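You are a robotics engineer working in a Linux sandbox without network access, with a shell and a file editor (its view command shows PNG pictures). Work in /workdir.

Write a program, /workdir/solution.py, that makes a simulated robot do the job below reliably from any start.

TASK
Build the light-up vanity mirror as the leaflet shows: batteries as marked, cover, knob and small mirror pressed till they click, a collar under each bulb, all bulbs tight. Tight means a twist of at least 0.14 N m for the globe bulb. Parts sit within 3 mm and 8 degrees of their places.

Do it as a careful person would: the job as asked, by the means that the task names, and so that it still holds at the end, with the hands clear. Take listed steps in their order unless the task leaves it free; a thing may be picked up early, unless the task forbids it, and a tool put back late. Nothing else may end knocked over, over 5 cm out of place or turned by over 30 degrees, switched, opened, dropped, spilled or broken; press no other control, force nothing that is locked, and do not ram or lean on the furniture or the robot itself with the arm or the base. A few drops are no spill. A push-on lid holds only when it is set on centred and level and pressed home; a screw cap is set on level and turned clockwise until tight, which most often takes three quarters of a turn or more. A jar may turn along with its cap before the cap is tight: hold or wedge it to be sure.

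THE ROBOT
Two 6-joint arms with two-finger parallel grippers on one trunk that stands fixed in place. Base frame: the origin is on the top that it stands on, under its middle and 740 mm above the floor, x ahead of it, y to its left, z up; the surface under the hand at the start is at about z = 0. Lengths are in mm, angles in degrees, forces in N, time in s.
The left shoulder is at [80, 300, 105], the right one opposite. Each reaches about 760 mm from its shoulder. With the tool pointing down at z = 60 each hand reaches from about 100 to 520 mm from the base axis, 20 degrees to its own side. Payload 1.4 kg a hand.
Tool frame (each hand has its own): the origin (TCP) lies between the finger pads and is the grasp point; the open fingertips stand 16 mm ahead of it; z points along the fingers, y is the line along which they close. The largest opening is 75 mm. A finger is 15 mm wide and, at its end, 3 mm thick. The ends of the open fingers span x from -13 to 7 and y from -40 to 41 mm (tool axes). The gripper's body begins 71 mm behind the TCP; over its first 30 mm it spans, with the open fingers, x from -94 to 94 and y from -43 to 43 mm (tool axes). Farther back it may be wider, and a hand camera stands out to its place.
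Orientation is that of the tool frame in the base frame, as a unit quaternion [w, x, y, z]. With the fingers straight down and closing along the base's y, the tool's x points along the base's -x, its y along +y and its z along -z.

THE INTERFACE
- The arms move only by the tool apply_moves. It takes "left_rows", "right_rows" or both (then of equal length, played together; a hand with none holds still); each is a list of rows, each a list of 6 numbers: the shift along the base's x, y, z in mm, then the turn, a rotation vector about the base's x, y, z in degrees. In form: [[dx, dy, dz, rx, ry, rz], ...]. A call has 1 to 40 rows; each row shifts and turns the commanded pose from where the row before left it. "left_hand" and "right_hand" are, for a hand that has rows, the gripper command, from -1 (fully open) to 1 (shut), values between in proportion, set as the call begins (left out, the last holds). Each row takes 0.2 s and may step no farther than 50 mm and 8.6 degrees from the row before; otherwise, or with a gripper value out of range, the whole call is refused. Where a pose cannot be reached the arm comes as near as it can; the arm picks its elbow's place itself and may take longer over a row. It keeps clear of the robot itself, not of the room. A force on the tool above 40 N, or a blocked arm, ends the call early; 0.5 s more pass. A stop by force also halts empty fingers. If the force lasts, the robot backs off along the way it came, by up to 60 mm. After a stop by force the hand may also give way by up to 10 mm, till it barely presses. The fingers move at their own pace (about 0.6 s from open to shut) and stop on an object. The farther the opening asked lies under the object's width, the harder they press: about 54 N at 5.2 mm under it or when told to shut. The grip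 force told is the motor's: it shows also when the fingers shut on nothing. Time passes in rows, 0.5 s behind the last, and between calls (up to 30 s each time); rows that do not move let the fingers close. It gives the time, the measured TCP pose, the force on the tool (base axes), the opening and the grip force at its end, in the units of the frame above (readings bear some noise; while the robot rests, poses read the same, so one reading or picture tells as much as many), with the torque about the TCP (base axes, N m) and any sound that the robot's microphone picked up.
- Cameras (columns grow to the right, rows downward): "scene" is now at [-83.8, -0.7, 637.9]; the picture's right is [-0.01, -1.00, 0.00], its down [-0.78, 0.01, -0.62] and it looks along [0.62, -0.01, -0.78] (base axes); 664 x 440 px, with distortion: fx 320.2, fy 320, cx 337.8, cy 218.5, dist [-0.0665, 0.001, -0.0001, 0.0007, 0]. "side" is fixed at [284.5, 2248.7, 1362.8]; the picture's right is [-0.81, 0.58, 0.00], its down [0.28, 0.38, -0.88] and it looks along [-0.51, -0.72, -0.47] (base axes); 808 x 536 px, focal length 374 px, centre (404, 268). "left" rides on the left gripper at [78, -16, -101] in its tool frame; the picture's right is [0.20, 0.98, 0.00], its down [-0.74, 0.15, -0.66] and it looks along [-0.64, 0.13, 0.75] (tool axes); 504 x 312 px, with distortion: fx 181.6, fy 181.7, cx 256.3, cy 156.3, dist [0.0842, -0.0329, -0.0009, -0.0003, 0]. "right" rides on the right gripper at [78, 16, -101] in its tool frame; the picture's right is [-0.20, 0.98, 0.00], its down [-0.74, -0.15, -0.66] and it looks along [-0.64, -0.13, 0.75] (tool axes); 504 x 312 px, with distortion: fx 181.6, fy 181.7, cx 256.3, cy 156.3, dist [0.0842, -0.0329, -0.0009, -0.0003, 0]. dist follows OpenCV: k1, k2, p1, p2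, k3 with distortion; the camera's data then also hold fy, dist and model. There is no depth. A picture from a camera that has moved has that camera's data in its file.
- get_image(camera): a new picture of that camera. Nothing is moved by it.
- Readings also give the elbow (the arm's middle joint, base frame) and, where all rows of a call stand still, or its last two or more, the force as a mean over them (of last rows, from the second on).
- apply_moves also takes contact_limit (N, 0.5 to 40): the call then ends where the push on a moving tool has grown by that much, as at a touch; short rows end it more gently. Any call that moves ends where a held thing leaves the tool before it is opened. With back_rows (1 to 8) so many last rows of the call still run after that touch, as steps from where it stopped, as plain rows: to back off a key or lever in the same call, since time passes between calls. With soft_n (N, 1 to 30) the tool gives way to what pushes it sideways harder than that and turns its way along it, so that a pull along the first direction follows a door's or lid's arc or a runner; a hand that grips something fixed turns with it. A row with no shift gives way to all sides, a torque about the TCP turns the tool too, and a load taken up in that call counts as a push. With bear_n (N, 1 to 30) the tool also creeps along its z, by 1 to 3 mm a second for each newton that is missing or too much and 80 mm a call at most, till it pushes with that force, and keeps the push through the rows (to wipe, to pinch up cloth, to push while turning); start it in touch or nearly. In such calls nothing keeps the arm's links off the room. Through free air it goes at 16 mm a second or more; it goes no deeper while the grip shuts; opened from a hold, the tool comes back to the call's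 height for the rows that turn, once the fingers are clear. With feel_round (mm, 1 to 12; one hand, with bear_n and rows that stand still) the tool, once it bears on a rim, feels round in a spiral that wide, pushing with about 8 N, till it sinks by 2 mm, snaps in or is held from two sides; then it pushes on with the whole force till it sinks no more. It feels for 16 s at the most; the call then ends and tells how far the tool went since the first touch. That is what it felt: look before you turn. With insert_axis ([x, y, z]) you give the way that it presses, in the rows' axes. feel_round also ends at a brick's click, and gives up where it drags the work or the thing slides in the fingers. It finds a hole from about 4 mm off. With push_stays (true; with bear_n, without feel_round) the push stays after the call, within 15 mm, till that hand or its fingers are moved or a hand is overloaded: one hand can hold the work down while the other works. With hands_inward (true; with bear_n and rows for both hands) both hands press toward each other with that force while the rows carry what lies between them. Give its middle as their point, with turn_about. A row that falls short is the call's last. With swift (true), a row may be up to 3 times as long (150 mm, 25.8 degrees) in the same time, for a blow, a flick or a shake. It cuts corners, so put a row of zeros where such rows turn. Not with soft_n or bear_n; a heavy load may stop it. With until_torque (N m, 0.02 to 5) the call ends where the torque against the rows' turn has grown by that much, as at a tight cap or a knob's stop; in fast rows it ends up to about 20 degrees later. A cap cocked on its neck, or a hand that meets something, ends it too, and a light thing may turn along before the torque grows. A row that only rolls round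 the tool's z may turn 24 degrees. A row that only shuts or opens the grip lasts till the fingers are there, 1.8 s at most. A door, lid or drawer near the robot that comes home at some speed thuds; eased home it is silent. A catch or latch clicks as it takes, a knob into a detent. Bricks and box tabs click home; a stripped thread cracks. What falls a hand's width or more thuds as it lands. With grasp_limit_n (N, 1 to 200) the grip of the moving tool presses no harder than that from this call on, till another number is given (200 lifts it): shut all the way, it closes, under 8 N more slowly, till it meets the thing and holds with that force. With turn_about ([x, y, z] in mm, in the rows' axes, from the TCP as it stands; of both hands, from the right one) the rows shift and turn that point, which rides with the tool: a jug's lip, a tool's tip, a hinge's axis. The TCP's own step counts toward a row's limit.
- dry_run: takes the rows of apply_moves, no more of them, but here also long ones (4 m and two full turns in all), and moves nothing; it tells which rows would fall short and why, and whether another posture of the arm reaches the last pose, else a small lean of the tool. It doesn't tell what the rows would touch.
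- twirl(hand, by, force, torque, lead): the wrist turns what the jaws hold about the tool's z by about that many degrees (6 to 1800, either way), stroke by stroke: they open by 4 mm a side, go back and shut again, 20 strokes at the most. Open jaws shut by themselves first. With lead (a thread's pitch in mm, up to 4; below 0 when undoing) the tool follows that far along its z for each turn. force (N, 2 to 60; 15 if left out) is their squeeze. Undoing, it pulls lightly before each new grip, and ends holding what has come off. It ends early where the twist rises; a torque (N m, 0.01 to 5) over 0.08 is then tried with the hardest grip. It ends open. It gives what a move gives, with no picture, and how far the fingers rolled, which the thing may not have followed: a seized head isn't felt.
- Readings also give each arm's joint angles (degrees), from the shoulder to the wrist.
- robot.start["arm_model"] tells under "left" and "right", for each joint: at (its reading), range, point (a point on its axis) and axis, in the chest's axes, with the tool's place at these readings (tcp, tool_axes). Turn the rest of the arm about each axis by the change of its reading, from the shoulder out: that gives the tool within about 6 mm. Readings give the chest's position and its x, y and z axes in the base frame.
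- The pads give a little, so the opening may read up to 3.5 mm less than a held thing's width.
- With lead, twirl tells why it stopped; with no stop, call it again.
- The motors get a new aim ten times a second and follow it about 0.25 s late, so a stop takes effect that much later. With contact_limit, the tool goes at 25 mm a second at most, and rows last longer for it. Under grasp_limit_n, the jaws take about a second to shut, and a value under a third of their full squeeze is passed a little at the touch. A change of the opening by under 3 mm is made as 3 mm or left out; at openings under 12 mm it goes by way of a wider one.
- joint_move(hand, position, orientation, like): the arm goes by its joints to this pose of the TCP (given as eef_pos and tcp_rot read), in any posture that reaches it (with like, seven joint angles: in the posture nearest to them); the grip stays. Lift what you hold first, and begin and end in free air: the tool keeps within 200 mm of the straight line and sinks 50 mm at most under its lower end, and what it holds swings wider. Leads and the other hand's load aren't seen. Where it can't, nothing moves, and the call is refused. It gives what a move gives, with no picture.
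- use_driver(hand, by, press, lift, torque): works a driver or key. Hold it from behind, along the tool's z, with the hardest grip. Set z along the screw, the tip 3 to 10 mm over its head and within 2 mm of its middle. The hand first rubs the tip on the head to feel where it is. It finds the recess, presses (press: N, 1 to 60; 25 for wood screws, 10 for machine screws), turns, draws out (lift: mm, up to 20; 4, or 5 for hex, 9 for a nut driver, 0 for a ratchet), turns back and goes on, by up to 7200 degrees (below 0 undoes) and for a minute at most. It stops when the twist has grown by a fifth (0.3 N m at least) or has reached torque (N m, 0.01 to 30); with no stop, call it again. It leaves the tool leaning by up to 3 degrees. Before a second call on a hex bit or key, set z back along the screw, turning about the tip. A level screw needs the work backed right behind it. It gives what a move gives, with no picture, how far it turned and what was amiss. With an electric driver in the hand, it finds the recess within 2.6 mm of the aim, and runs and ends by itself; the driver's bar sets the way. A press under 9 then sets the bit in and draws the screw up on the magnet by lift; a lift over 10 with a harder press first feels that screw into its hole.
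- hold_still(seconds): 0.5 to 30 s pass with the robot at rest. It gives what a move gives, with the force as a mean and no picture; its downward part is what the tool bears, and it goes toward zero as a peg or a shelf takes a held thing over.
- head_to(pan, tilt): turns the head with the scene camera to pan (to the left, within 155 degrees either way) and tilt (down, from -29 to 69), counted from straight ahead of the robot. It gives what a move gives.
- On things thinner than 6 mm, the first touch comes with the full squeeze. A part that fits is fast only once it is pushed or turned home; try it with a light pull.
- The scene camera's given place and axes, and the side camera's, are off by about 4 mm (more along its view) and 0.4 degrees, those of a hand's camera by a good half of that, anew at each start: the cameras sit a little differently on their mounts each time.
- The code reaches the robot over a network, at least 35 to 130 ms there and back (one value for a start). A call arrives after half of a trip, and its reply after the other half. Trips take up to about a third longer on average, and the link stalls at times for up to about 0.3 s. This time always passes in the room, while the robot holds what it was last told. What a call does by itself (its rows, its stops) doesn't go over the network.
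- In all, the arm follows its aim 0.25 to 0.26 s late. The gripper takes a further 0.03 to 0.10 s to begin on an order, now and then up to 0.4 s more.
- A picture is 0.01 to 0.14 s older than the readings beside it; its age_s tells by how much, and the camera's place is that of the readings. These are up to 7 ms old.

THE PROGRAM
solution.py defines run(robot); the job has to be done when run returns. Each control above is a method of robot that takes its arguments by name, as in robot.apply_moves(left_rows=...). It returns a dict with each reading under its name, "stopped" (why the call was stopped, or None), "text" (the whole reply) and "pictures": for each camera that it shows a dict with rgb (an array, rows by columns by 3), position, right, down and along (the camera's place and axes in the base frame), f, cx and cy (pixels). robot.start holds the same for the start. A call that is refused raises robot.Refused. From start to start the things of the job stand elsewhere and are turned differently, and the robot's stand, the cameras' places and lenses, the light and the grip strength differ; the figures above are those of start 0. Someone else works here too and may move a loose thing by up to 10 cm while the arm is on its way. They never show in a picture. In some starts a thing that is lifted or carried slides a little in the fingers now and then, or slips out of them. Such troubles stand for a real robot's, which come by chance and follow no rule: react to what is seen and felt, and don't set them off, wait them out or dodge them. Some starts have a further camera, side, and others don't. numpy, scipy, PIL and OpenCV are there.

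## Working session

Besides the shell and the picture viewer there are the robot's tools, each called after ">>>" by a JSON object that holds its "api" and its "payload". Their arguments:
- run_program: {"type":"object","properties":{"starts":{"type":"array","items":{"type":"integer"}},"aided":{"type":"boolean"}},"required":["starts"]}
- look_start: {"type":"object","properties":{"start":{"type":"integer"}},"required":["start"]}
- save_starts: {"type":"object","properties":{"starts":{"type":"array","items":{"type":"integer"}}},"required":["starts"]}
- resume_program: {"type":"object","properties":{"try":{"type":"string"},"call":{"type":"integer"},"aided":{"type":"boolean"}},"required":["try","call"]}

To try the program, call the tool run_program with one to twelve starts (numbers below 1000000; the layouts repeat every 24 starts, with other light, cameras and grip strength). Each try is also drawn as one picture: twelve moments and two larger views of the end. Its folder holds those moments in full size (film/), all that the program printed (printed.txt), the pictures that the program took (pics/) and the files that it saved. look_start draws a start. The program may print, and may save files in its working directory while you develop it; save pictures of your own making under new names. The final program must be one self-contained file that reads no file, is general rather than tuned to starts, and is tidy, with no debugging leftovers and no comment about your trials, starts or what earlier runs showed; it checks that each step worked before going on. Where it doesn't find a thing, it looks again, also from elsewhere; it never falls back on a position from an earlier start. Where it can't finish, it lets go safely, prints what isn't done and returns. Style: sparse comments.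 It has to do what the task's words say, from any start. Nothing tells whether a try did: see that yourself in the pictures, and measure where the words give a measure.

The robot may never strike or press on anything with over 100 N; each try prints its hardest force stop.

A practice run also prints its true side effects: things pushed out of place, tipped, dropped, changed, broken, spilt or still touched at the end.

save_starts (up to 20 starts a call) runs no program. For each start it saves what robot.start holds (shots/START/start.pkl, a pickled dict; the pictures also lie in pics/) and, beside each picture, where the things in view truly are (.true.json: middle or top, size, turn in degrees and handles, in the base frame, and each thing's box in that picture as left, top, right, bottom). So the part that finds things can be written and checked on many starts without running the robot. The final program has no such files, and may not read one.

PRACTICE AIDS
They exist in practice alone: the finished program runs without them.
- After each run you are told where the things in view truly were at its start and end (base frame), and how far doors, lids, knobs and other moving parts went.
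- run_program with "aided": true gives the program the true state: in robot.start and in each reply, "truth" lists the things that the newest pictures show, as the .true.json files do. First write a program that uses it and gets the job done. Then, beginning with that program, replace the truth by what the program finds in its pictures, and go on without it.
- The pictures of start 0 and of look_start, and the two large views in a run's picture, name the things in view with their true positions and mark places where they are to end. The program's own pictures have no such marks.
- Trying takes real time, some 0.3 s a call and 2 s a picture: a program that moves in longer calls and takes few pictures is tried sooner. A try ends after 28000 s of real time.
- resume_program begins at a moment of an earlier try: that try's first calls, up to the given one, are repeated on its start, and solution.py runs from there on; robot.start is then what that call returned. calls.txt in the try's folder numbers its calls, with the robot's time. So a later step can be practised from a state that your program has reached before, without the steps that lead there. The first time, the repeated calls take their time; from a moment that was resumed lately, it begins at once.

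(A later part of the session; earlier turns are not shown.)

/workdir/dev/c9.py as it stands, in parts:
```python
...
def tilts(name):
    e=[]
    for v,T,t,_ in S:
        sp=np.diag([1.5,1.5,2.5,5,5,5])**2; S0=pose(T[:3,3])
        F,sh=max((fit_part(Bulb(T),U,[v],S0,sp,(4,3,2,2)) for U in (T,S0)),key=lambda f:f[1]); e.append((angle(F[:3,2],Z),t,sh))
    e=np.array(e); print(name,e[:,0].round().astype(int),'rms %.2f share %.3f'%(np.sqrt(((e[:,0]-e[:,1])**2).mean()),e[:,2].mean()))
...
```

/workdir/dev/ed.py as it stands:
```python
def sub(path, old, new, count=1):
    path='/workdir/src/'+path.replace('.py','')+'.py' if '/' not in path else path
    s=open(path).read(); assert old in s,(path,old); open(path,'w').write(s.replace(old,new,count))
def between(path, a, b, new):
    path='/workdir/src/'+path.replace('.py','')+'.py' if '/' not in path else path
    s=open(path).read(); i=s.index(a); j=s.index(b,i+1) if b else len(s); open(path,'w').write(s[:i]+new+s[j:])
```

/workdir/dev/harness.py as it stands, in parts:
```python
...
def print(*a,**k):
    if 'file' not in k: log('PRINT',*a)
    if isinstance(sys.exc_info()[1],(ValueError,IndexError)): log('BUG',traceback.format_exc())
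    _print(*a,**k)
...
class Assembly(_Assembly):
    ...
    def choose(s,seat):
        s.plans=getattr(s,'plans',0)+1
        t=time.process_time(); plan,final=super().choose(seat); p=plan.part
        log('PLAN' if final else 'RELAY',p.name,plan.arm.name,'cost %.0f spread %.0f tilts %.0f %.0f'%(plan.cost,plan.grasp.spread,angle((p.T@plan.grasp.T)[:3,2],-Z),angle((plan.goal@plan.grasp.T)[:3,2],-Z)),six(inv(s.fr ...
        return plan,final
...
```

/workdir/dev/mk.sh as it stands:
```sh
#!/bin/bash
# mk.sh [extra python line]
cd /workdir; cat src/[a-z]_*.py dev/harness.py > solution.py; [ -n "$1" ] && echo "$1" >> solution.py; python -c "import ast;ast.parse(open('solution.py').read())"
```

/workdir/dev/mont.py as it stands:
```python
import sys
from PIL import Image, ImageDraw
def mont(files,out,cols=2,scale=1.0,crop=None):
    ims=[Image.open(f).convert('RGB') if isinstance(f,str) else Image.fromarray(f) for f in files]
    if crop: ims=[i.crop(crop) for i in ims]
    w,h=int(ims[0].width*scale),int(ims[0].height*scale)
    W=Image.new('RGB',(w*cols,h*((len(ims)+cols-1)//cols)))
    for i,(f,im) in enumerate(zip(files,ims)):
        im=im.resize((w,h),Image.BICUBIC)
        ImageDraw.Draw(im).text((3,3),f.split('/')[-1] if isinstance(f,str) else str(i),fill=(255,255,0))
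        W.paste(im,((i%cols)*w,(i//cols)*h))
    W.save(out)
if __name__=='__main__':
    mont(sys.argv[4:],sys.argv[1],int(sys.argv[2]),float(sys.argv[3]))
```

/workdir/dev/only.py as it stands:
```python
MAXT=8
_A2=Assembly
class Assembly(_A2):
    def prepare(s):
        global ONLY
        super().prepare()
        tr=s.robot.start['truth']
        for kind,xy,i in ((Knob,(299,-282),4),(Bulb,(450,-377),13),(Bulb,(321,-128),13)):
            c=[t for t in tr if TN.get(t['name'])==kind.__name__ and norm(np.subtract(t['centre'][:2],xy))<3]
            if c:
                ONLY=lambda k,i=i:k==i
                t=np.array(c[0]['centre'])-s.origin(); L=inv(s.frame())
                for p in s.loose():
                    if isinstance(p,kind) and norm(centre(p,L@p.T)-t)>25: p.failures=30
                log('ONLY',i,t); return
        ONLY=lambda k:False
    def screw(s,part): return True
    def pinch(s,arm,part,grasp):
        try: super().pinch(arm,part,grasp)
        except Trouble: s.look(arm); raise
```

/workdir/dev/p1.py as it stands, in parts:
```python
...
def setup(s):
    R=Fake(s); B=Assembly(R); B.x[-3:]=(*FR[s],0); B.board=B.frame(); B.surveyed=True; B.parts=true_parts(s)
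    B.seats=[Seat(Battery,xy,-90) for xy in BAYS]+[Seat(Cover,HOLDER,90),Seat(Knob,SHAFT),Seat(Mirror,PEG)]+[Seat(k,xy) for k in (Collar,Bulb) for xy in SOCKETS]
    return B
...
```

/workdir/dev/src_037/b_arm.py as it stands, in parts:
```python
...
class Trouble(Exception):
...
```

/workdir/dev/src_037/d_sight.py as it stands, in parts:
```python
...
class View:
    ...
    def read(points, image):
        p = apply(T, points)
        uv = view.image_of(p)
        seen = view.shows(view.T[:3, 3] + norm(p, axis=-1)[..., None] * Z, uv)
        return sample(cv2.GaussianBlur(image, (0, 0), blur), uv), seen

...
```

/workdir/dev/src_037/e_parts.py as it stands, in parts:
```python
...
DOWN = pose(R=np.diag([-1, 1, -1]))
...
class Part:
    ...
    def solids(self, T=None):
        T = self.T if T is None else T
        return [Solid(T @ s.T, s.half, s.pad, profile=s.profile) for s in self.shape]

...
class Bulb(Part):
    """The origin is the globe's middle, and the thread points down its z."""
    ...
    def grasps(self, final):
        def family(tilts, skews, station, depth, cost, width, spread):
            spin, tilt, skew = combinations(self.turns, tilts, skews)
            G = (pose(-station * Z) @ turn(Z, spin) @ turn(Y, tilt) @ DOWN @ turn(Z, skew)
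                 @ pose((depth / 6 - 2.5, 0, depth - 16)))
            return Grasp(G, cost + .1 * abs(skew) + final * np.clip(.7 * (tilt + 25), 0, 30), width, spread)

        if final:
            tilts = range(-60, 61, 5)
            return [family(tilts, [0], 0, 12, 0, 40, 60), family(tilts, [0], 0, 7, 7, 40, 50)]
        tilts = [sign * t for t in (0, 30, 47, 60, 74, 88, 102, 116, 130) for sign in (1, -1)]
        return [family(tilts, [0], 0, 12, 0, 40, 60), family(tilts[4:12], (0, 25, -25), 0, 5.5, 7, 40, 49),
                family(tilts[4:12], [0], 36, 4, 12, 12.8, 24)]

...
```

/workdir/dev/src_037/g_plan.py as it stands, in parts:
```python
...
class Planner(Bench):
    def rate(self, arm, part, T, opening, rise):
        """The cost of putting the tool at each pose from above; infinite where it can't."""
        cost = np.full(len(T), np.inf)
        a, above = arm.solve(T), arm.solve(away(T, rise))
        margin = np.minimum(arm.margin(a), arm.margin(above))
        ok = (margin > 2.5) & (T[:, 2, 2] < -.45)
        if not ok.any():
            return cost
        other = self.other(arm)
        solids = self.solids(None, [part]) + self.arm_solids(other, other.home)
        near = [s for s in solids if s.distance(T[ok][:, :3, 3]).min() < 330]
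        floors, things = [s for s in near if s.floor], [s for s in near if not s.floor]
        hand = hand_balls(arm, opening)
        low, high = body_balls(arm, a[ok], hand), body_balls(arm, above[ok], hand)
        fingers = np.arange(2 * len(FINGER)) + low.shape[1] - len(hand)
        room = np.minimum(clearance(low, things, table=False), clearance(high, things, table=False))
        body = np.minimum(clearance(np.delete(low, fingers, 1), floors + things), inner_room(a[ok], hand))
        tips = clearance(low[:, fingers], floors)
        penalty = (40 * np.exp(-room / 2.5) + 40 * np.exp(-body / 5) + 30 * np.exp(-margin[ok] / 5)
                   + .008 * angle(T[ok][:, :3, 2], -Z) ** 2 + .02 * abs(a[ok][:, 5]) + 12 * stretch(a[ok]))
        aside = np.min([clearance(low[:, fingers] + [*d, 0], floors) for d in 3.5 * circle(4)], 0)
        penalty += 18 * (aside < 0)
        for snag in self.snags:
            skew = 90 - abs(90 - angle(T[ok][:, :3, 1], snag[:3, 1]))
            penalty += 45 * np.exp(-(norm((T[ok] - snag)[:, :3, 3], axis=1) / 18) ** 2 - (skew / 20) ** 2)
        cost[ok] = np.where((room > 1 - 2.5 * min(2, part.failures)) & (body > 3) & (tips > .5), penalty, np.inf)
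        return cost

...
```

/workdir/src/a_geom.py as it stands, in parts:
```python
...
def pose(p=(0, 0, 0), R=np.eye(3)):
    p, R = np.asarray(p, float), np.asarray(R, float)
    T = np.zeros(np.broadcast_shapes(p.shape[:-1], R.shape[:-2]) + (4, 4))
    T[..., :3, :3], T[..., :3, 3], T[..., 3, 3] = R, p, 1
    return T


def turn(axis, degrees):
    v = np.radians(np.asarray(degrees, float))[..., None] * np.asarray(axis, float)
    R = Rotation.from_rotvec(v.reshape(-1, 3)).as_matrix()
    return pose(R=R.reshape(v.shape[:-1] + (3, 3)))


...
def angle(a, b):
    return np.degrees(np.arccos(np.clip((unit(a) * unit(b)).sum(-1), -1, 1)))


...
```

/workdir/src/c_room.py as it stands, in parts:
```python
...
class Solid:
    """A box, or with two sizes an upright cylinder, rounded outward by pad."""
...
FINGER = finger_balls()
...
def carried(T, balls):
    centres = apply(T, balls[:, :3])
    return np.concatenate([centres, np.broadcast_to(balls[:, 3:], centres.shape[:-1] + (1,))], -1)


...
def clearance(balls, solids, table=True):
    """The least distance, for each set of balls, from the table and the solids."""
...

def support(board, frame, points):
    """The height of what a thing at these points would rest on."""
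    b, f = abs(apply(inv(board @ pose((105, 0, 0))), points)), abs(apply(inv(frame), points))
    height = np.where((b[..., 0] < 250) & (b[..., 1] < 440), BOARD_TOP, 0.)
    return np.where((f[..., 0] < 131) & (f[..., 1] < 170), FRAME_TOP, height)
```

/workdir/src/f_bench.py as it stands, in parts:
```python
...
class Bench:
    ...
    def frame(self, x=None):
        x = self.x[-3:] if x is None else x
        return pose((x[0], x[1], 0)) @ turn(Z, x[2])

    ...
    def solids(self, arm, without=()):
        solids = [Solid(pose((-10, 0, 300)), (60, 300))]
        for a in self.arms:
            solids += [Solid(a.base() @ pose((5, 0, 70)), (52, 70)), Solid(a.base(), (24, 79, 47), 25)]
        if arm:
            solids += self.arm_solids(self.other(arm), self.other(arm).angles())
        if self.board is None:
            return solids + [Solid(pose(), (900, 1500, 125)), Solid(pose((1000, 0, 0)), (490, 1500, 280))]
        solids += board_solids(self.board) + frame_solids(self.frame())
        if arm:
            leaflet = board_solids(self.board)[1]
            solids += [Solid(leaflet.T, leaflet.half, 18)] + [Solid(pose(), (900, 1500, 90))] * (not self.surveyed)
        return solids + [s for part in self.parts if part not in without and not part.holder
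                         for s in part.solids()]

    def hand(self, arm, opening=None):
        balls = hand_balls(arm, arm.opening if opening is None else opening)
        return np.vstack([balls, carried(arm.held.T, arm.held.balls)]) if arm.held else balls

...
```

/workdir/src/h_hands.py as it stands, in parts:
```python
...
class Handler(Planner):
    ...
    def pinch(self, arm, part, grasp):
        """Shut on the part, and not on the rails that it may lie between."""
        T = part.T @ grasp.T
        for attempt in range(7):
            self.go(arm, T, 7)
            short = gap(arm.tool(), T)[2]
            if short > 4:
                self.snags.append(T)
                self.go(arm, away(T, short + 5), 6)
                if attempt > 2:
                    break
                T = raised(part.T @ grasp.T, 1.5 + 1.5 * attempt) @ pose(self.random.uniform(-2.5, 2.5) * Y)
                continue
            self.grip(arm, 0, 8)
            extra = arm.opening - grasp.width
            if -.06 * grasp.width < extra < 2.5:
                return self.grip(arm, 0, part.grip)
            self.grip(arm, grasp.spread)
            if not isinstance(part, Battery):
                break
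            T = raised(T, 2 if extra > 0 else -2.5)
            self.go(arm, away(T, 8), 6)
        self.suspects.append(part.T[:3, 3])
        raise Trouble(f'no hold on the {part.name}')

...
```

```bash
cd /workdir; cat dev/p1.py; cat dev/t13.py; cat dev/lib.py | head -60; cat dev/fake.py | head -40
```

```text
# planner dry test on the true poses of all layouts
exec(open('dev/lib.py').read())
import json
def true_parts(s):
    T={}
    for f in glob.glob(f'shots/{s}/pics/*.true.json'):
        for t in json.load(open(f))['things']:
            if t['name'] in NAMES: T[(t['name'],tuple(t['centre']))]=t
    out=[]
    for t in T.values():
        k=globals()[NAMES[t['name']]]
        if k is Bulb: out.append(k(pose(t['centre'])@turn(Z,t['yaw'])@turn(Y,t['tilt'])@pose(13*Z)))
        else: out.append(k(pose(t['centre'])@turn(Z,t['yaw'])))
    return out
def setup(s):
    R=Fake(s); B=Assembly(R); B.x[-3:]=(*FR[s],0); B.board=B.frame(); B.surveyed=True; B.parts=true_parts(s)
    B.seats=[Seat(Battery,xy,-90) for xy in BAYS]+[Seat(Cover,HOLDER,90),Seat(Knob,SHAFT),Seat(Mirror,PEG)]+[Seat(k,xy) for k in (Collar,Bulb) for xy in SOCKETS]
    return B
if __name__=='__main__':
  for s in eval(sys.argv[1]):
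    B=setup(s); t0=time.time(); line=[]
    for seat in B.seats:
        if not [p for p in B.loose() if isinstance(p,seat.kind)]: continue
        txt=seat.kind.__name__[:3]
        for k in range(4):
            try: plan,final=B.choose(seat)
            except Trouble: txt+='!'; continue
            p=plan.part; txt+='%s%s%.0f[%.0f](%.0f,%.0f)'%(':' if final else '~',plan.arm.name[0].upper(),plan.cost,plan.grasp.spread,angle((p.T@plan.grasp.T)[:3,2],-Z),angle((plan.goal@plan.grasp.T)[:3,2],-Z))
            p.T=plan.goal
            if final:
                p.place=inv(B.frame())@p.T
                if seat.kind is Bulb:
                    m,G=max((B.sweep_plan(a,p) for a in B.arms),key=lambda o:o[0]); txt+='s%s'%('X' if G is None else '%d/%.0f'%(5*len(G)-5,angle(G[0][:3,2],-Z)))
                break
        else: txt+='FAIL'+str([p.T[:2,3].round() for p in B.loose() if isinstance(p,seat.kind)])
        if not final or '~' in txt or '!' in txt or plan.cost>33: line.append(txt)
        if 'FAIL' in txt: B.parts=[p for p in B.parts if p.place is not None or not isinstance(p,seat.kind)]
    print(s,'%.0fs'%(time.time()-t0),' '.join(line),flush=True)
exec(open('dev/lib.py').read())
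for s in eval(sys.argv[1]):
    R=Fake(s); B=Assembly(R); t=time.time()
    for a in B.arms: a.given_mount=R.A[a.name].given_mount
    for h,A in R.A.items(): A.errors[23:]=B.arms[h=='right'].errors[23:]
    B.persist(B.unfold); B.persist(B.prepare); print(s,B.x[-3:],R.pics,R.clock,time.time()-t,flush=True)
    n=R.pics; B.search_all(); print(R.pics-n); B.search_all(); print(R.pics-n,time.time()-t); B.persist(B.finish)
import sys,time,pickle,glob,os
os.chdir('/workdir'); sys.path.insert(0,'dev')
_f=f'/tmp/all{os.getpid()}.py'; open(_f,'w').write(''.join(open(f).read() for f in sorted(glob.glob('src/[a-z]_*.py'))+['dev/fake.py']).replace('~keep','np.logical_not(keep)')); exec(compile(open(_f).read(),_f,'exec'))
np.set_printoptions(precision=2,suppress=True,linewidth=220)
from mont import mont
from PIL import Image
import types
sys.modules['kit']=_m=types.ModuleType('kit'); _m.__dict__.update({c.__name__:c for c in (Battery,Cover,Knob,Mirror,Collar,Bulb,Arm,Seat,Grasp)})
def load(path,want=None):
    if not path.startswith('runs'): path='runs/%03d_start%s'%(int(path.split('/')[0]),path.split('/')[1])
    D=pickle.load(open(path+'/log.pkl','rb')); seed=int(path.split('start')[-1]); R=Fake(seed); B=Assembly(R)
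    B.x[:]=D['x'];B.P=D['P'];B.board=D['board']; V={}; B.surveyed=True
    for a,w,l,m in zip(B.arms,D['white'],D['lens'],D['mount']): a.white,a.lens,a.given_mount=w,l,m
    fs=sorted((f for f in glob.glob(path+'/pics/*.png') if not os.path.basename(f).startswith('000_')),key=lambda f:int(os.path.basename(f).split('_')[0]))
    fs=fs[len(fs)-len(D['views']):] if len(fs)>=len(D['views']) else fs
    for d,f in zip(D['views'],fs):
        if want and not want(d): continue
        rgb=np.array(Image.open(f).convert('RGB'))
        a=B.arms[d['h']=='right']; v=View(a,rgb,d['T']); v.raw=rgb; v.depth=cv2.imdecode(d['depth'],-1).astype(np.float32); v.file=f
        for k in ('state','opening','local','quality','truth','n','fits','held','mount'): setattr(v,k,d[k])
        v.frame=d.get('frame'); v.extra=d.get('extra'); V[v.n]=v
    B.W=B.board@inv(R.F); B.F=R.F
    return D,B,V
def draw(v,pts=(),scale=1,mask=False,crop=None,text=''):
    im=v.raw.copy()
    if mask: im[v.depth<1000,2]=160
    im=cv2.resize(im,None,fx=scale,fy=scale,interpolation=cv2.INTER_CUBIC)
    for P,c in pts:
        for u in (v.project(P) if P.shape[-1]==3 else P).reshape(-1,2): cv2.circle(im,tuple((((u+.5)*scale-.5)*8).astype(int)),6,c,-1,cv2.LINE_AA,3)
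    if crop is not None:
        u=(v.project(np.array(crop[0]))+.5)*scale; h=crop[1]; im=cv2.getRectSubPix(im,(2*h,2*h),(float(round(u[0]))+.5,float(round(u[1]))+.5))
    if text: cv2.putText(im,text,(2,im.shape[0]-4),0,.4,(255,255,0))
    return im
NAMES={'globe bulb':'Bulb','dimmer knob':'Knob','battery':'Battery','magnifying mirror':'Mirror','battery cover':'Cover','bulb collar':'Collar'}
def centre(p,T=None):
    T=p.T if T is None else T
    return apply(T,[(0,0,-13 if isinstance(p,Bulb) else 0)])[0]
def marks_of(v,p,T=None):
    P,t,o=p.outline(p.T if T is None else T,v.T[:3,3]); f,nn,st,shown=v.edges(P,t,o,'tones',0,2); r=((f-v.project(P))*nn).sum(1); g=st>.022
    return [(P[g&(abs(r)<.7)],(0,255,0)),(P[g&(abs(r)>=.7)],(0,120,255)),(P[shown&~g],(255,0,0))]
def fitcrop(v,scale=3,h=130,k=0,outline=True,full=False):
    if not v.fits: return draw(v,[],scale,crop=None if full else (v.T[:3,3]+v.T[:3,2]*100,h),text=str(v.n))
    n,Tc,sh=v.fits[k]; p=globals()[n](v.T@Tc)
    return draw(v,marks_of(v,p) if outline else [],scale,crop=None if full else (centre(p),h),text=f'{v.n} {n} {sh:.2f} reg{v.local is not None}')
# kinematic stand-in for the robot with a crude renderer (development only)
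import pickle, json, copy
FR={0:(345,70),3:(345,70),7:(345,70),10:(345,70),16:(345,70),19:(345,70),20:(345,70),21:(345,70),1:(295,220),8:(295,220),2:(345,-230),13:(345,-230),4:(295,120),12:(295,120),5:(345,20),6:(345,170),9:(345,170),11:(345,170),15:(345,170),22:(345,170),14:(345,120),17:(295,320),18:(295,520),23:(295,520)}
class Refused(Exception): pass
class Fake:
    Refused=Refused
    def __init__(s,seed,err=1):
        s.start=pickle.load(open(f'/workdir/shots/{seed%24}/start.pkl','rb')); s.rng=np.random.default_rng(seed)
        s.F=pose((*FR[seed%24],0)); s.clock=0; s.calls=0; s.pics=0; s.polys=[]
        s.A={h:Arm(s,h,ERROR_MEAN+err*ERROR_SD*s.rng.normal(size=len(ERROR_SD))*.8) for h in ('left','right')}
    def reply(s,stopped=None):
        r=dict(stopped=stopped,text='',clock=s.clock)
        for h,A in s.A.items():
            T=A.foot@forward(A.read); q=A.read*A.signs+[0,0,90,0,90,0]
            r.update({h+'_eef_pos':T[:3,3].round(1),h+'_tcp_rot':np.roll(Rotation.from_matrix(T[:3,:3]).as_quat(),1).round(3),h+'_joint angles':np.insert(q,2,0).round(1),h+'_opening':A.opening,h+'_grasp_force':0,h+'_ft_force':[0,0,0],h+'_wrist_torque':[0,0,0]})
        return r
    def apply_moves(s,**k):
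        s.calls+=1
        for h,A in s.A.items():
            rows=k.get(h+'_rows')
            if rows is None: continue
            assert 1<=len(rows)<=40
            if h+'_hand' in k: assert -1<=k[h+'_hand']<=1; s.grip(A,(1-k[h+'_hand'])*37.5)
            for r in rows:
                r=np.array(r,float); assert norm(r[:3])<=50 and norm(r[3:])<=8.6,r
                A.command=inverse(moved(forward(A.command),r)); assert np.isfinite(A.command).all()
                A.read=np.clip(A.read,A.command-FRICTION*.8,A.command+FRICTION*.8)
                s.step(A)
            s.clock+=.2*len(rows)+.6
        return s.reply()
    def joint_move(s,**k): return s.reply()
    def grip(s,A,o): A.opening=o
    def step(s,A): pass
    def things(s): return []
    def get_image(s,camera):
        s.pics+=1; A=s.A[camera]; v=View(A,np.zeros((312,504,3),np.uint8),A.camera(A.state(),A.errors)); K=2
        im=np.full((312*K,504*K,3),(190,180,165),np.uint8)
        def poly(P,c):
            P=np.array(P,float); P=np.vstack([np.linspace(a,b,max(2,int(norm(a-b)/10))) for a,b in zip(P,np.roll(P,-1,0))])
            p=(P-v.T[:3,3])@v.T[:3,:3]
```

```bash
cd /workdir; sed -i 's/^import sys,time,pickle,glob,os/import sys,time,pickle,glob,os/; s#glob.glob(.src/\[a-z\]_\*.py.)#glob.glob(os.environ.get("SRC","src")+"/[a-z]_*.py")#' dev/lib.py; grep -n "SRC" dev/lib.py | cut -c1-150; python - <<'E'
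exec(open('/workdir/dev/ed.py').read())
sub('e_parts','family(tilts[4:12], [0], 36, 4, 12, 12.8, 24)]','family((74, 88, 102, 116, -130), [0], 36, 4, 12, 12.8, 24)]')
sub('c_room','''def support(board''','''def clutter(board):
    """Room for whatever else may lie on the table beside the mat."""
    return [Solid(board @ pose((105, y, 0)), (300, 200, 65)) for y in (690, -690)]


def support(board''')
sub('f_bench','''            solids += [Solid(leaflet.T, leaflet.half, 18)] + [Solid(pose(), (900, 1500, 90))] * (not self.surveyed)
''','''            solids += [Solid(leaflet.T, leaflet.half, 18), *clutter(self.board)]
            solids += [Solid(pose(), (900, 1500, 90))] * (not self.surveyed)
''')
sub('g_plan','''        penalty += 18 * (aside < 0)
''','''        bulk = low[:, -len(hand):][:, hand[:, 2] < -20]
        penalty += 18 * (aside < 0) - np.minimum(0, clearance(bulk, clutter(self.board), table=False))
''')
sub('h_hands','''                if attempt > 2:
                    break
                T = raised''','''                if attempt > 2 or short > 25:
                    break
                T = raised''')
E
cat > dev/p5.py <<'E'
exec(open('dev/p1.py').read().split("if __name__")[0])
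# wedged bulbs and parts beside the mat
for s in eval(sys.argv[1]):
  line=[]
  for y,x,yaw in itertools.product((197,-197),(-40,50),(0,180)):
    B=setup(s); F=B.frame(); B.parts=[]
    for seat in B.seats[3:17]:
        p=seat.kind(F@seat.T); p.place=seat.T; p.fast=True; B.parts.append(p)
    p=Bulb(F@pose((x,y,28))@turn(Z,yaw)@turn(Y,73.5)); B.parts.append(p); B.drag=lambda part:(_ for _ in ()).throw(Trouble('drag'))
    txt='%d,%d,%d'%(x,y,yaw)
    for k in range(3):
        try: plan,final=B.choose(B.seats[17]); txt+='%s%s%.0f[%.0f]t%.0f'%(':' if final else '~',plan.arm.name[0].upper(),plan.cost,plan.grasp.spread,angle((p.T@plan.grasp.T)[:3,2],-Z)); break
        except Trouble as t: txt+='!'
    line.append(txt)
  print(s,' '.join(line),flush=True)
E
(SRC=dev/src_037 timeout 560 python dev/p5.py "[0,6,1]" > /tmp/o1.txt 2>&1 &  timeout 560 python dev/p5.py "[0,6,1]" > /tmp/o2.txt 2>&1; wait); cat /tmp/o1.txt /tmp/o2.txt
```

```text
3:_f=f'/tmp/all{os.getpid()}.py'; open(_f,'w').write(''.join(open(f).read() for f in sorted(glob.glob(os.environ.get("SRC","src")+"/[a-z]_*.py"))+['de
0 -40,197,0~L55[24]t15 -40,197,180~L50[24]t14 50,197,0~L56[24]t14 50,197,180~L52[24]t14 -40,-197,0~R44[24]t0 -40,-197,180~R46[24]t14 50,-197,0~R50[24]t14 50,-197,180~R48[24]t14
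6 -40,197,0~L50[24]t15 -40,197,180~L48[24]t14 50,197,0~L52[24]t15 50,197,180~L51[24]t14 -40,-197,0~R48[24]t0 -40,-197,180~R48[24]t14 50,-197,0~R53[24]t14 50,-197,180~R50[24]t14
1 -40,197,0~L51[24]t15 -40,197,180~L49[24]t14 50,197,0~L53[24]t15 50,197,180~L51[24]t14 -40,-197,0~L47[24]t0 -40,-197,180~L49[24]t14 50,-197,0~L53[24]t15 50,-197,180~L52[24]t14
0 -40,197,0!~L125[49]t14 -40,197,180~L60[24]t0 50,197,0!!~L146[49]t29 50,197,180~L62[24]t14 -40,-197,0!~R119[49]t14 -40,-197,180~R51[24]t0 50,-197,0!!~R144[49]t29 50,-197,180~R53[24]t14
6 -40,197,0!~L124[49]t14 -40,197,180~L53[24]t0 50,197,0!!~L155[49]t29 50,197,180~L56[24]t0 -40,-197,0~R57[24]t14 -40,-197,180~R55[24]t0 50,-197,0!!~R134[49]t29 50,-197,180~R57[24]t14
1 -40,197,0!~L118[24]t21 -40,197,180~L53[24]t0 50,197,0!!~L152[49]t29 50,197,180~L56[24]t0 -40,-197,0~L52[24]t15 -40,-197,180~L54[24]t0 50,-197,0!~L122[24]t21 50,-197,180~L61[24]t0
```

```bash
cd /workdir; cat > /tmp/g.py <<'E'
import glob
exec(''.join(open(f).read() for f in sorted(glob.glob('/workdir/src/[a-z]_*.py'))))
b=Bulb(np.eye(4))
def fing(o):
    s=FINGER+[0,o/2,0,0]; return np.vstack([s,s*[1,-1,1,1]])
for sign in (1,-1):
  for station,w,sp,depth,k in ((39,13,24,3,2),(38,13,24,4,2),(25,26.4,35,3,1),(23,26.4,35,3,1)):
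    row=[]
    for t in (60,74,88,102,109,116,130):
        G=pose(-station*Z)@turn(Y,sign*t)@DOWN@pose((depth/6-2.5,0,depth-16))
        row.append('%d: %.1f/%.1f'%(t,clearance(carried(G,fing(w)),b.solids()[:k],False),clearance(carried(G,fing(sp)),b.solids()[:k],False)))
    print(sign,station,row)
E
python /tmp/g.py; for v in a b; do rm -rf /tmp/s$v; cp -r src /tmp/s$v; done
sed -i 's/family((74, 88, 102, 116, -130), \[0\], 36, 4, 12, 12.8, 24)\]/family((-109,-116), [0], 38.5, 3, 12, 12.8, 24)]/' /tmp/sa/e_parts.py
sed -i 's/family((74, 88, 102, 116, -130), \[0\], 36, 4, 12, 12.8, 24)\]/family((-88,-102,-116), [0], 25, 3, 12, 26.3, 35)]/' /tmp/sb/e_parts.py
sed -i 's/(-40,50),(0,180))/(-40,50),eval(sys.argv[2]))/' dev/p5.py
(SRC=/tmp/sa timeout 560 python dev/p5.py "[0,6,1]" "[0]" > /tmp/o1.txt 2>&1 &  SRC=/tmp/sb timeout 560 python dev/p5.py "[0,6,1]" "[0]" > /tmp/o2.txt 2>&1; wait); cat /tmp/o1.txt /tmp/o2.txt
```

```text
1 39 ['60: 0.9/2.0', '74: 3.1/4.3', '88: 5.6/5.9', '102: 5.9/5.9', '109: 5.8/5.8', '116: 5.9/5.9', '130: 6.1/6.1']
1 38 ['60: 0.3/1.2', '74: 2.2/3.2', '88: 4.5/4.7', '102: 4.5/4.5', '109: 4.4/4.4', '116: 4.3/4.3', '130: 4.3/4.3']
1 25 ['60: 2.0/4.9', '74: 3.7/6.4', '88: 4.2/6.8', '102: 4.1/6.6', '109: 4.0/6.6', '116: 4.1/6.6', '130: 4.3/6.8']
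1 23 ['60: 0.6/3.7', '74: 2.1/4.9', '88: 2.6/5.3', '102: 2.4/5.1', '109: 2.4/5.1', '116: 2.4/5.1', '130: 2.6/5.3']
-1 39 ['60: -9.9/-5.5', '74: -5.0/-1.6', '88: -1.9/-0.8', '102: 0.2/0.6', '109: 1.0/1.5', '116: 1.9/2.5', '130: 4.0/4.6']
-1 38 ['60: -10.4/-5.9', '74: -5.5/-2.0', '88: -2.6/-1.6', '102: -0.9/-0.5', '109: -0.2/0.3', '116: 0.6/1.2', '130: 2.5/3.0']
-1 25 ['60: -6.1/-2.0', '74: -4.8/-1.0', '88: -2.1/1.3', '102: 0.5/3.5', '109: 1.4/4.3', '116: 2.3/5.1', '130: 3.1/5.8']
-1 23 ['60: -6.7/-2.4', '74: -5.4/-1.4', '88: -2.8/0.7', '102: -0.9/2.3', '109: -0.0/3.0', '116: 0.9/3.9', '130: 1.5/4.3']
0 -40,197,0!~L126[49]t14 50,197,0~L86[24]t38 -40,-197,0~R67[24]t36 50,-197,0~R67[24]t36
6 -40,197,0!~L120[49]t14 50,197,0~L79[24]t38 -40,-197,0~R67[24]t36 50,-197,0~R68[24]t36
1 -40,197,0~L92[24]t38 50,197,0~L79[24]t38 -40,-197,0~L81[24]t38 50,-197,0~L67[24]t36
0 -40,197,0~L65[35]t15 50,197,0~L70[35]t15 -40,-197,0~R53[35]t15 50,-197,0~R64[35]t15
6 -40,197,0~L61[35]t15 50,197,0~L66[35]t15 -40,-197,0~R55[35]t15 50,-197,0~R66[35]t15
1 -40,197,0~L61[35]t15 50,197,0~L66[35]t15 -40,-197,0~L55[35]t15 50,-197,0~L66[35]t15
```

```bash
cd /workdir; python - <<'E'
exec(open('/workdir/dev/ed.py').read())
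sub('e_parts','family((74, 88, 102, 116, -130), [0], 36, 4, 12, 12.8, 24)]','''family((74, 88, 102), [0], 36, 4, 12, 12.8, 24), family((74, -104, -116), [0], 25, 3, 12, 26.3, 35)]''')
E
sed -n '/def grasps(self, final):/,$p' src/e_parts.py | tail -22; (timeout 560 python dev/p5.py "[0,6,1]" "[0]" > /tmp/o1.txt 2>&1 &  timeout 560 python dev/p5.py "[0,6,1]" "[180,20]" > /tmp/o2.txt 2>&1; wait); cat /tmp/o1.txt /tmp/o2.txt
```

```text
    count, clicks, wobble, stem = 6, False, 2.5, 43
    shape = [Solid(pose(), (0, 0, 0), 20), lathed((12.2, -28), (13.2, -27), (13.2, -14)),
             lathed((2.5, -45.5), (6.5, -41.5), (6.5, -28))]
    balls = np.array([[0, 0, 0, 20], [0, 0, -20, 12], [0, 0, -33, 7], [0, 0, -39, 7.]])
    marks = [('white', 1, np.vstack([9 * circle(6), [(0, 0, 9), (0, 0, -9), (0, 0, -22)]]))]

    def grasps(self, final):
        def family(tilts, skews, station, depth, cost, width, spread):
            spin, tilt, skew = combinations(self.turns, tilts, skews)
            G = (pose(-station * Z) @ turn(Z, spin) @ turn(Y, tilt) @ DOWN @ turn(Z, skew)
                 @ pose((depth / 6 - 2.5, 0, depth - 16)))
            return Grasp(G, cost + .1 * abs(skew) + final * np.clip(.7 * (tilt + 25), 0, 30), width, spread)

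        if final:
            tilts = range(-60, 61, 5)
            return [family(tilts, [0], 0, 12, 0, 40, 60), family(tilts, [0], 0, 7, 7, 40, 50)]
        tilts = [sign * t for t in (0, 30, 47, 60, 74, 88, 102, 116, 130) for sign in (1, -1)]
        return [family(tilts, [0], 0, 12, 0, 40, 60), family(tilts[4:12], (0, 25, -25), 0, 5.5, 7, 40, 49),
                family((74, 88, 102), [0], 36, 4, 12, 12.8, 24), family((74, -104, -116), [0], 25, 3, 12, 26.3, 35)]

    def rests(self):
        return pose(self.half * Z) @ turn(Z, np.arange(0, 360, 30)) @ turn(Y, 73.5)
0 -40,197,0~L77[35]t31 50,197,0~L78[35]t31 -40,-197,0~R67[35]t31 50,-197,0~R71[35]t31
6 -40,197,0~L73[35]t31 50,197,0~L72[35]t31 -40,-197,0~R57[24]t14 50,-197,0~R72[35]t31
1 -40,197,0!~L112[35]t34 50,197,0~L73[35]t31 -40,-197,0~L52[24]t15 50,-197,0~L73[35]t31
0 -40,197,180~L60[24]t0 -40,197,20~L57[49]t14 50,197,180~L62[24]t14 50,197,20!~L85[49]t21 -40,-197,180~R51[24]t0 -40,-197,20~R58[49]t14 50,-197,180~R53[24]t14 50,-197,20~R59[49]t14
6 -40,197,180~L53[24]t0 -40,197,20~L55[49]t14 50,197,180~L56[24]t0 50,197,20!~L84[49]t21 -40,-197,180~R55[24]t0 -40,-197,20~R59[49]t14 50,-197,180~R57[24]t14 50,-197,20~R62[49]t14
1 -40,197,180~L53[24]t0 -40,197,20~L55[49]t14 50,197,180~L56[24]t0 50,197,20~L82[49]t19 -40,-197,180~L54[24]t0 -40,-197,20~L73[49]t14 50,-197,180~L61[24]t0 50,-197,20~L81[49]t21
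```

```bash
cd /workdir; (SRC=dev/src_037 timeout 570 python dev/p1.py "[0,22,18,2]" > /tmp/o1.txt 2>&1 &  timeout 570 python dev/p1.py "[0,22,18,2]" > /tmp/o2.txt 2>&1; wait); cat /tmp/o1.txt; echo; cat /tmp/o2.txt
```

```text
0 62s Bat~R24[34](10,10):R19[34](10,10) Bat~R21[34](0,0):L18[34](0,0) Bul~L44[24](14,0):L28[60](33,40)s155/9 Bul~R30[60](14,0):R26[60](33,40)s155/9 Bul~L41[49](14,0):L26[60](33,40)s155/9 Bul~R31[60](5,15):R26[60](38,35)s155/9
22 51s Bat~R33[34](22,20):L18[34](10,0) Bul~L47[49](14,0):L30[60](33,40)s155/9 Bul~R46[49](20,15):R34[60](18,55)s140/25 Bul~L52[24](0,0):L28[60](38,35)s155/9 Bul~L32[60](0,0):L30[60](38,35)s155/17 Bul~R48[49](20,15):L32[60](18,55)s155/9
18 21s Bat~L28[70](0,0):L15[34](10,10) Cov!!!!FAIL[] Bul~L49[60](31,28):L32[60](33,40)s135/33
2 49s Bul:L33[60](23,55)s155/17 Bul~R37[60](14,14):R30[60](33,40)s155/9 Bul~L32[60](14,0):L27[60](33,40)s155/9 Bul:R38[50](3,50)s155/9 Bul~R47[24](14,15):R27[60](33,40)s155/9

0 62s Bat~R27[34](10,10):R17[34](10,10) Bat~R27[34](14,10):L21[34](0,0) Bul~L44[24](14,0):L28[60](33,40)s155/9 Bul~R31[60](14,0):R26[60](33,40)s155/9 Bul~L41[49](14,0):L26[60](33,40)s155/9 Bul~R31[60](5,15):R26[60](33,40)s155/9
22 72s Bat:R42[34](22,28) Bat~R36[34](10,10):L19[34](0,0) Bul~L47[49](14,0):L30[60](33,40)s155/9 Bul~R46[49](20,15):R34[60](18,55)s140/25 Bul~L31[60](0,0):L28[60](38,35)s155/9 Bul~R43[49](14,0):R26[60](33,40)s155/17 Bul~L55[49](33,15):L26[60](33,40)s155/9
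18 21s Bat~L28[70](0,0):L15[34](10,10) Cov!!!!FAIL[] Bul~L49[60](31,28):L32[60](33,40)s135/33
2 55s Bat:R38[34](14,10) Bul:L33[60](23,55)s155/17 Bul~R37[60](14,14):R30[60](33,40)s155/9 Bul~L32[60](14,0):L27[60](33,40)s155/9 Bul:R38[50](3,50)s155/9 Bul~R65[35](30,31):R27[60](33,40)s155/9
```

```bash
cd /workdir; sed -i 's/(Bulb,(321,-128),13))/(Bulb,(321,-128),13),(Bulb,(342,-175),13))/; s/xy))<3\]/xy))<9]/' dev/only.py; dev/mk.sh "$(cat dev/only.py)"
```

```text
(no output)
```

>>> {"api": "run_program", "payload": {"starts": [94,72,88,53], "aided": true}}

```text
start 94: the program ran to its end; ended at 268 s after 125 calls; force stops 0; side effects: none; picture: runs/039_start94/film.png
truly, at the start (base frame, mm): bulb collar middle [203.0, 511.0, 17.0], turned -75.0 degrees; bulb collar middle [352.0, 452.0, 17.0], turned -167.0 degrees; bulb collar middle [383.0, 624.0, 14.0], turned -177.0 degrees; bulb collar middle [250.0, -148.0, 17.0], turned -90.0 degrees; bulb collar middle [335.0, -148.0, 17.0], turned -90.0 degrees; bulb collar middle [401.0, -150.0, 17.0], turned 108.0 degrees; globe bulb middle [482.0, 426.0, 25.0], turned 106.0 degrees; globe bulb middle [423.0, 450.0, 25.0], turned 5.0 degrees; globe bulb middle [175.0, -3.0, 16.0], turned 142.0 degrees; globe bulb middle [488.0, -98.0, 25.0], turned -1.0 degrees; globe bulb middle [561.0, -125.0, 25.0], turned -38.0 degrees; battery middle [382.0, -282.0, 7.0], turned 168.0 degrees; battery middle [220.0, -322.0, 7.0], turned 114.0 degrees; battery middle [327.0, -223.0, 15.0], turned -90.0 degrees; battery cover middle [385.0, 542.0, 18.0], turned 169.0 degrees; dimmer knob middle [299.0, -282.0, 12.0], turned -92.0 degrees
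truly, at the end (base frame, mm): bulb collar middle [203.0, 511.0, 17.0], turned -75.0 degrees; bulb collar middle [352.0, 452.0, 17.0], turned -167.0 degrees; bulb collar middle [383.0, 624.0, 14.0], turned -177.0 degrees; bulb collar middle [250.0, -148.0, 17.0], turned -90.0 degrees; bulb collar middle [335.0, -148.0, 17.0], turned -90.0 degrees; bulb collar middle [401.0, -150.0, 17.0], turned 108.0 degrees; globe bulb middle [148.0, 399.0, 17.0], turned -44.0 degrees; globe bulb middle [482.0, 426.0, 25.0], turned 106.0 degrees; globe bulb middle [423.0, 450.0, 25.0], turned 4.0 degrees; globe bulb middle [175.0, -3.0, 16.0], turned 142.0 degrees; globe bulb middle [488.0, -98.0, 25.0], turned -1.0 degrees; globe bulb middle [561.0, -125.0, 25.0], turned -38.0 degrees; battery middle [382.0, -282.0, 7.0], turned 168.0 degrees; battery middle [220.0, -322.0, 7.0], turned 114.0 degrees; battery middle [327.0, -223.0, 15.0], turned -90.0 degrees; battery cover middle [385.0, 542.0, 18.0], turned 169.0 degrees
the mirror is built

start 72: the program ran to its end; ended at 282 s after 128 calls; force stops 0; side effects: none; picture: runs/039_start72/film.png
truly, at the start (base frame, mm): bulb collar middle [201.0, 398.0, 17.0], turned 180.0 degrees; bulb collar middle [307.0, 410.0, 17.0], turned -89.0 degrees; bulb collar middle [408.0, 375.0, 17.0], turned -135.0 degrees; bulb collar middle [250.0, -248.0, 17.0], turned -90.0 degrees; bulb collar middle [345.0, -224.0, 17.0], turned -96.0 degrees; bulb collar middle [420.0, -248.0, 17.0], turned -90.0 degrees; globe bulb middle [172.0, 198.0, 16.0], turned -32.0 degrees; globe bulb middle [478.0, 317.0, 25.0], turned -104.0 degrees; globe bulb middle [420.0, 310.0, 44.0], turned -90.0 degrees; globe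 bulb middle [450.0, -377.0, 21.0], turned -100.0 degrees; globe bulb middle [502.0, -255.0, 25.0], turned -39.0 degrees; globe bulb middle [420.0, -170.0, 44.0], turned -90.0 degrees; battery middle [232.0, -385.0, 12.0], turned -77.0 degrees; battery middle [281.0, -323.0, 15.0], turned -90.0 degrees; battery middle [322.0, -402.0, 7.0], turned 29.0 degrees; battery cover middle [393.0, 493.0, 18.0], turned 3.0 degrees
truly, at the end (base frame, mm): bulb collar middle [201.0, 398.0, 17.0], turned 180.0 degrees; bulb collar middle [307.0, 410.0, 17.0], turned -89.0 degrees; bulb collar middle [408.0, 375.0, 17.0], turned -135.0 degrees; bulb collar middle [250.0, -248.0, 17.0], turned -90.0 degrees; bulb collar middle [345.0, -224.0, 17.0], turned -96.0 degrees; bulb collar middle [420.0, -248.0, 17.0], turned -90.0 degrees; globe bulb middle [172.0, 198.0, 16.0], turned -32.0 degrees; globe bulb middle [478.0, 317.0, 25.0], turned -104.0 degrees; globe bulb middle [420.0, 310.0, 44.0], turned -90.0 degrees; globe bulb middle [442.0, -68.0, 73.0], turned -98.0 degrees; globe bulb middle [502.0, -255.0, 25.0], turned -39.0 degrees; globe bulb middle [420.0, -170.0, 44.0], turned -90.0 degrees; battery middle [232.0, -385.0, 12.0], turned -76.0 degrees; battery middle [281.0, -323.0, 15.0], turned -90.0 degrees; battery middle [322.0, -402.0, 7.0], turned 29.0 degrees; battery cover middle [393.0, 493.0, 18.0], turned 3.0 degrees
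the mirror is built

start 88: the program ran to its end; ended at 283 s after 133 calls; force stops 0; side effects: none; picture: runs/039_start88/film.png
truly, at the start (base frame, mm): bulb collar middle [380.0, 374.0, 17.0], turned -66.0 degrees; bulb collar middle [476.0, 414.0, 17.0], turned -171.0 degrees; bulb collar middle [335.0, -248.0, 17.0], turned -90.0 degrees; bulb collar middle [400.0, -262.0, 17.0], turned -144.0 degrees; globe bulb middle [193.0, 426.0, 21.0], turned -175.0 degrees; globe bulb middle [327.0, 348.0, 24.0], turned 13.0 degrees; globe bulb middle [481.0, 329.0, 25.0], turned -155.0 degrees; globe bulb middle [321.0, -128.0, 25.0], turned 168.0 degrees; globe bulb middle [514.0, -274.0, 25.0], turned -89.0 degrees; globe bulb middle [535.0, -178.0, 25.0], turned 127.0 degrees; battery middle [371.0, -357.0, 15.0], turned 64.0 degrees; battery cover middle [338.0, 507.0, 18.0], turned 28.0 degrees; dimmer knob middle [283.0, -384.0, 8.0], turned -13.0 degrees; magnifying mirror middle [543.0, -345.0, 15.0], turned -155.0 degrees; mirror frame middle [345.0, 70.0, 29.0], turned -90.0 degrees; craft board middle [450.0, 70.0, 15.0], turned -90.0 degrees
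truly, at the end (base frame, mm): bulb collar middle [250.0, 388.0, 17.0], turned -90.0 degrees; bulb collar middle [380.0, 374.0, 17.0], turned -66.0 degrees; bulb collar middle [476.0, 414.0, 17.0], turned -171.0 degrees; globe bulb middle [193.0, 426.0, 21.0], turned -176.0 degrees; globe bulb middle [327.0, 348.0, 24.0], turned 11.0 degrees; globe bulb middle [481.0, 329.0, 25.0], turned -155.0 degrees; globe bulb middle [514.0, -274.0, 25.0], turned -89.0 degrees; battery cover middle [338.0, 507.0, 18.0], turned 28.0 degrees; magnifying mirror middle [543.0, -345.0, 15.0], turned -155.0 degrees; pink pyjama shorts middle [376.0, -534.0, 34.0], its own corners (two of the hem, then the upper outer ends) [[386.0, -488.0, 1.0], [257.0, -497.0, 1.0], [258.0, -601.0, 5.0], [406.0, -627.0, 2.0]], the middle of its top edge [300.0, -554.0, 1.0], 18% lying open; mirror frame middle [345.0, 70.0, 29.0], turned -90.0 degrees; craft board middle [450.0, 70.0, 15.0], turned -90.0 degrees
the mirror is built

start 53: the program ran to its end; ended at 275 s after 135 calls; force stops 0; side effects: none; picture: runs/039_start53/film.png
truly, at the start (base frame, mm): bulb collar middle [181.0, 406.0, 13.0], turned -92.0 degrees; bulb collar middle [335.0, 338.0, 17.0], turned -90.0 degrees; bulb collar middle [420.0, 338.0, 17.0], turned -90.0 degrees; bulb collar middle [230.0, -264.0, 17.0], turned 2.0 degrees; bulb collar middle [315.0, -282.0, 17.0], turned -108.0 degrees; bulb collar middle [420.0, -298.0, 17.0], turned -90.0 degrees; globe bulb middle [250.0, 260.0, 44.0], turned -90.0 degrees; globe bulb middle [508.0, 319.0, 25.0], turned 57.0 degrees; globe bulb middle [417.0, 216.0, 32.0], turned -150.0 degrees; globe bulb middle [342.0, -175.0, 25.0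], turned 177.0 degrees; globe bulb middle [488.0, -252.0, 25.0], turned 149.0 degrees; globe bulb middle [546.0, -388.0, 25.0], turned -91.0 degrees; battery middle [385.0, -471.0, 7.0], turned -174.0 degrees; battery middle [281.0, -373.0, 15.0], turned -90.0 degrees; battery middle [327.0, -373.0, 15.0], turned -90.0 degrees; battery cover middle [368.0, 436.0, 18.0], turned -154.0 degrees
truly, at the end (base frame, mm): bulb collar middle [181.0, 406.0, 13.0], turned -92.0 degrees; bulb collar middle [335.0, 338.0, 17.0], turned -90.0 degrees; bulb collar middle [420.0, 338.0, 17.0], turned -90.0 degrees; bulb collar middle [230.0, -264.0, 17.0], turned 2.0 degrees; bulb collar middle [315.0, -282.0, 17.0], turned -108.0 degrees; bulb collar middle [420.0, -298.0, 17.0], turned -90.0 degrees; globe bulb middle [250.0, 260.0, 44.0], turned -90.0 degrees; globe bulb middle [508.0, 319.0, 25.0], turned 57.0 degrees; globe bulb middle [417.0, 216.0, 33.0], turned -150.0 degrees; globe bulb middle [443.0, -118.0, 73.0], turned -105.0 degrees; globe bulb middle [488.0, -252.0, 25.0], turned 149.0 degrees; globe bulb middle [546.0, -388.0, 25.0], turned -91.0 degrees; battery middle [385.0, -471.0, 7.0], turned -174.0 degrees; battery middle [281.0, -373.0, 15.0], turned -90.0 degrees; battery middle [327.0, -373.0, 15.0], turned -90.0 degrees; battery cover middle [368.0, 436.0, 18.0], turned -154.0 degrees
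the mirror is built
```

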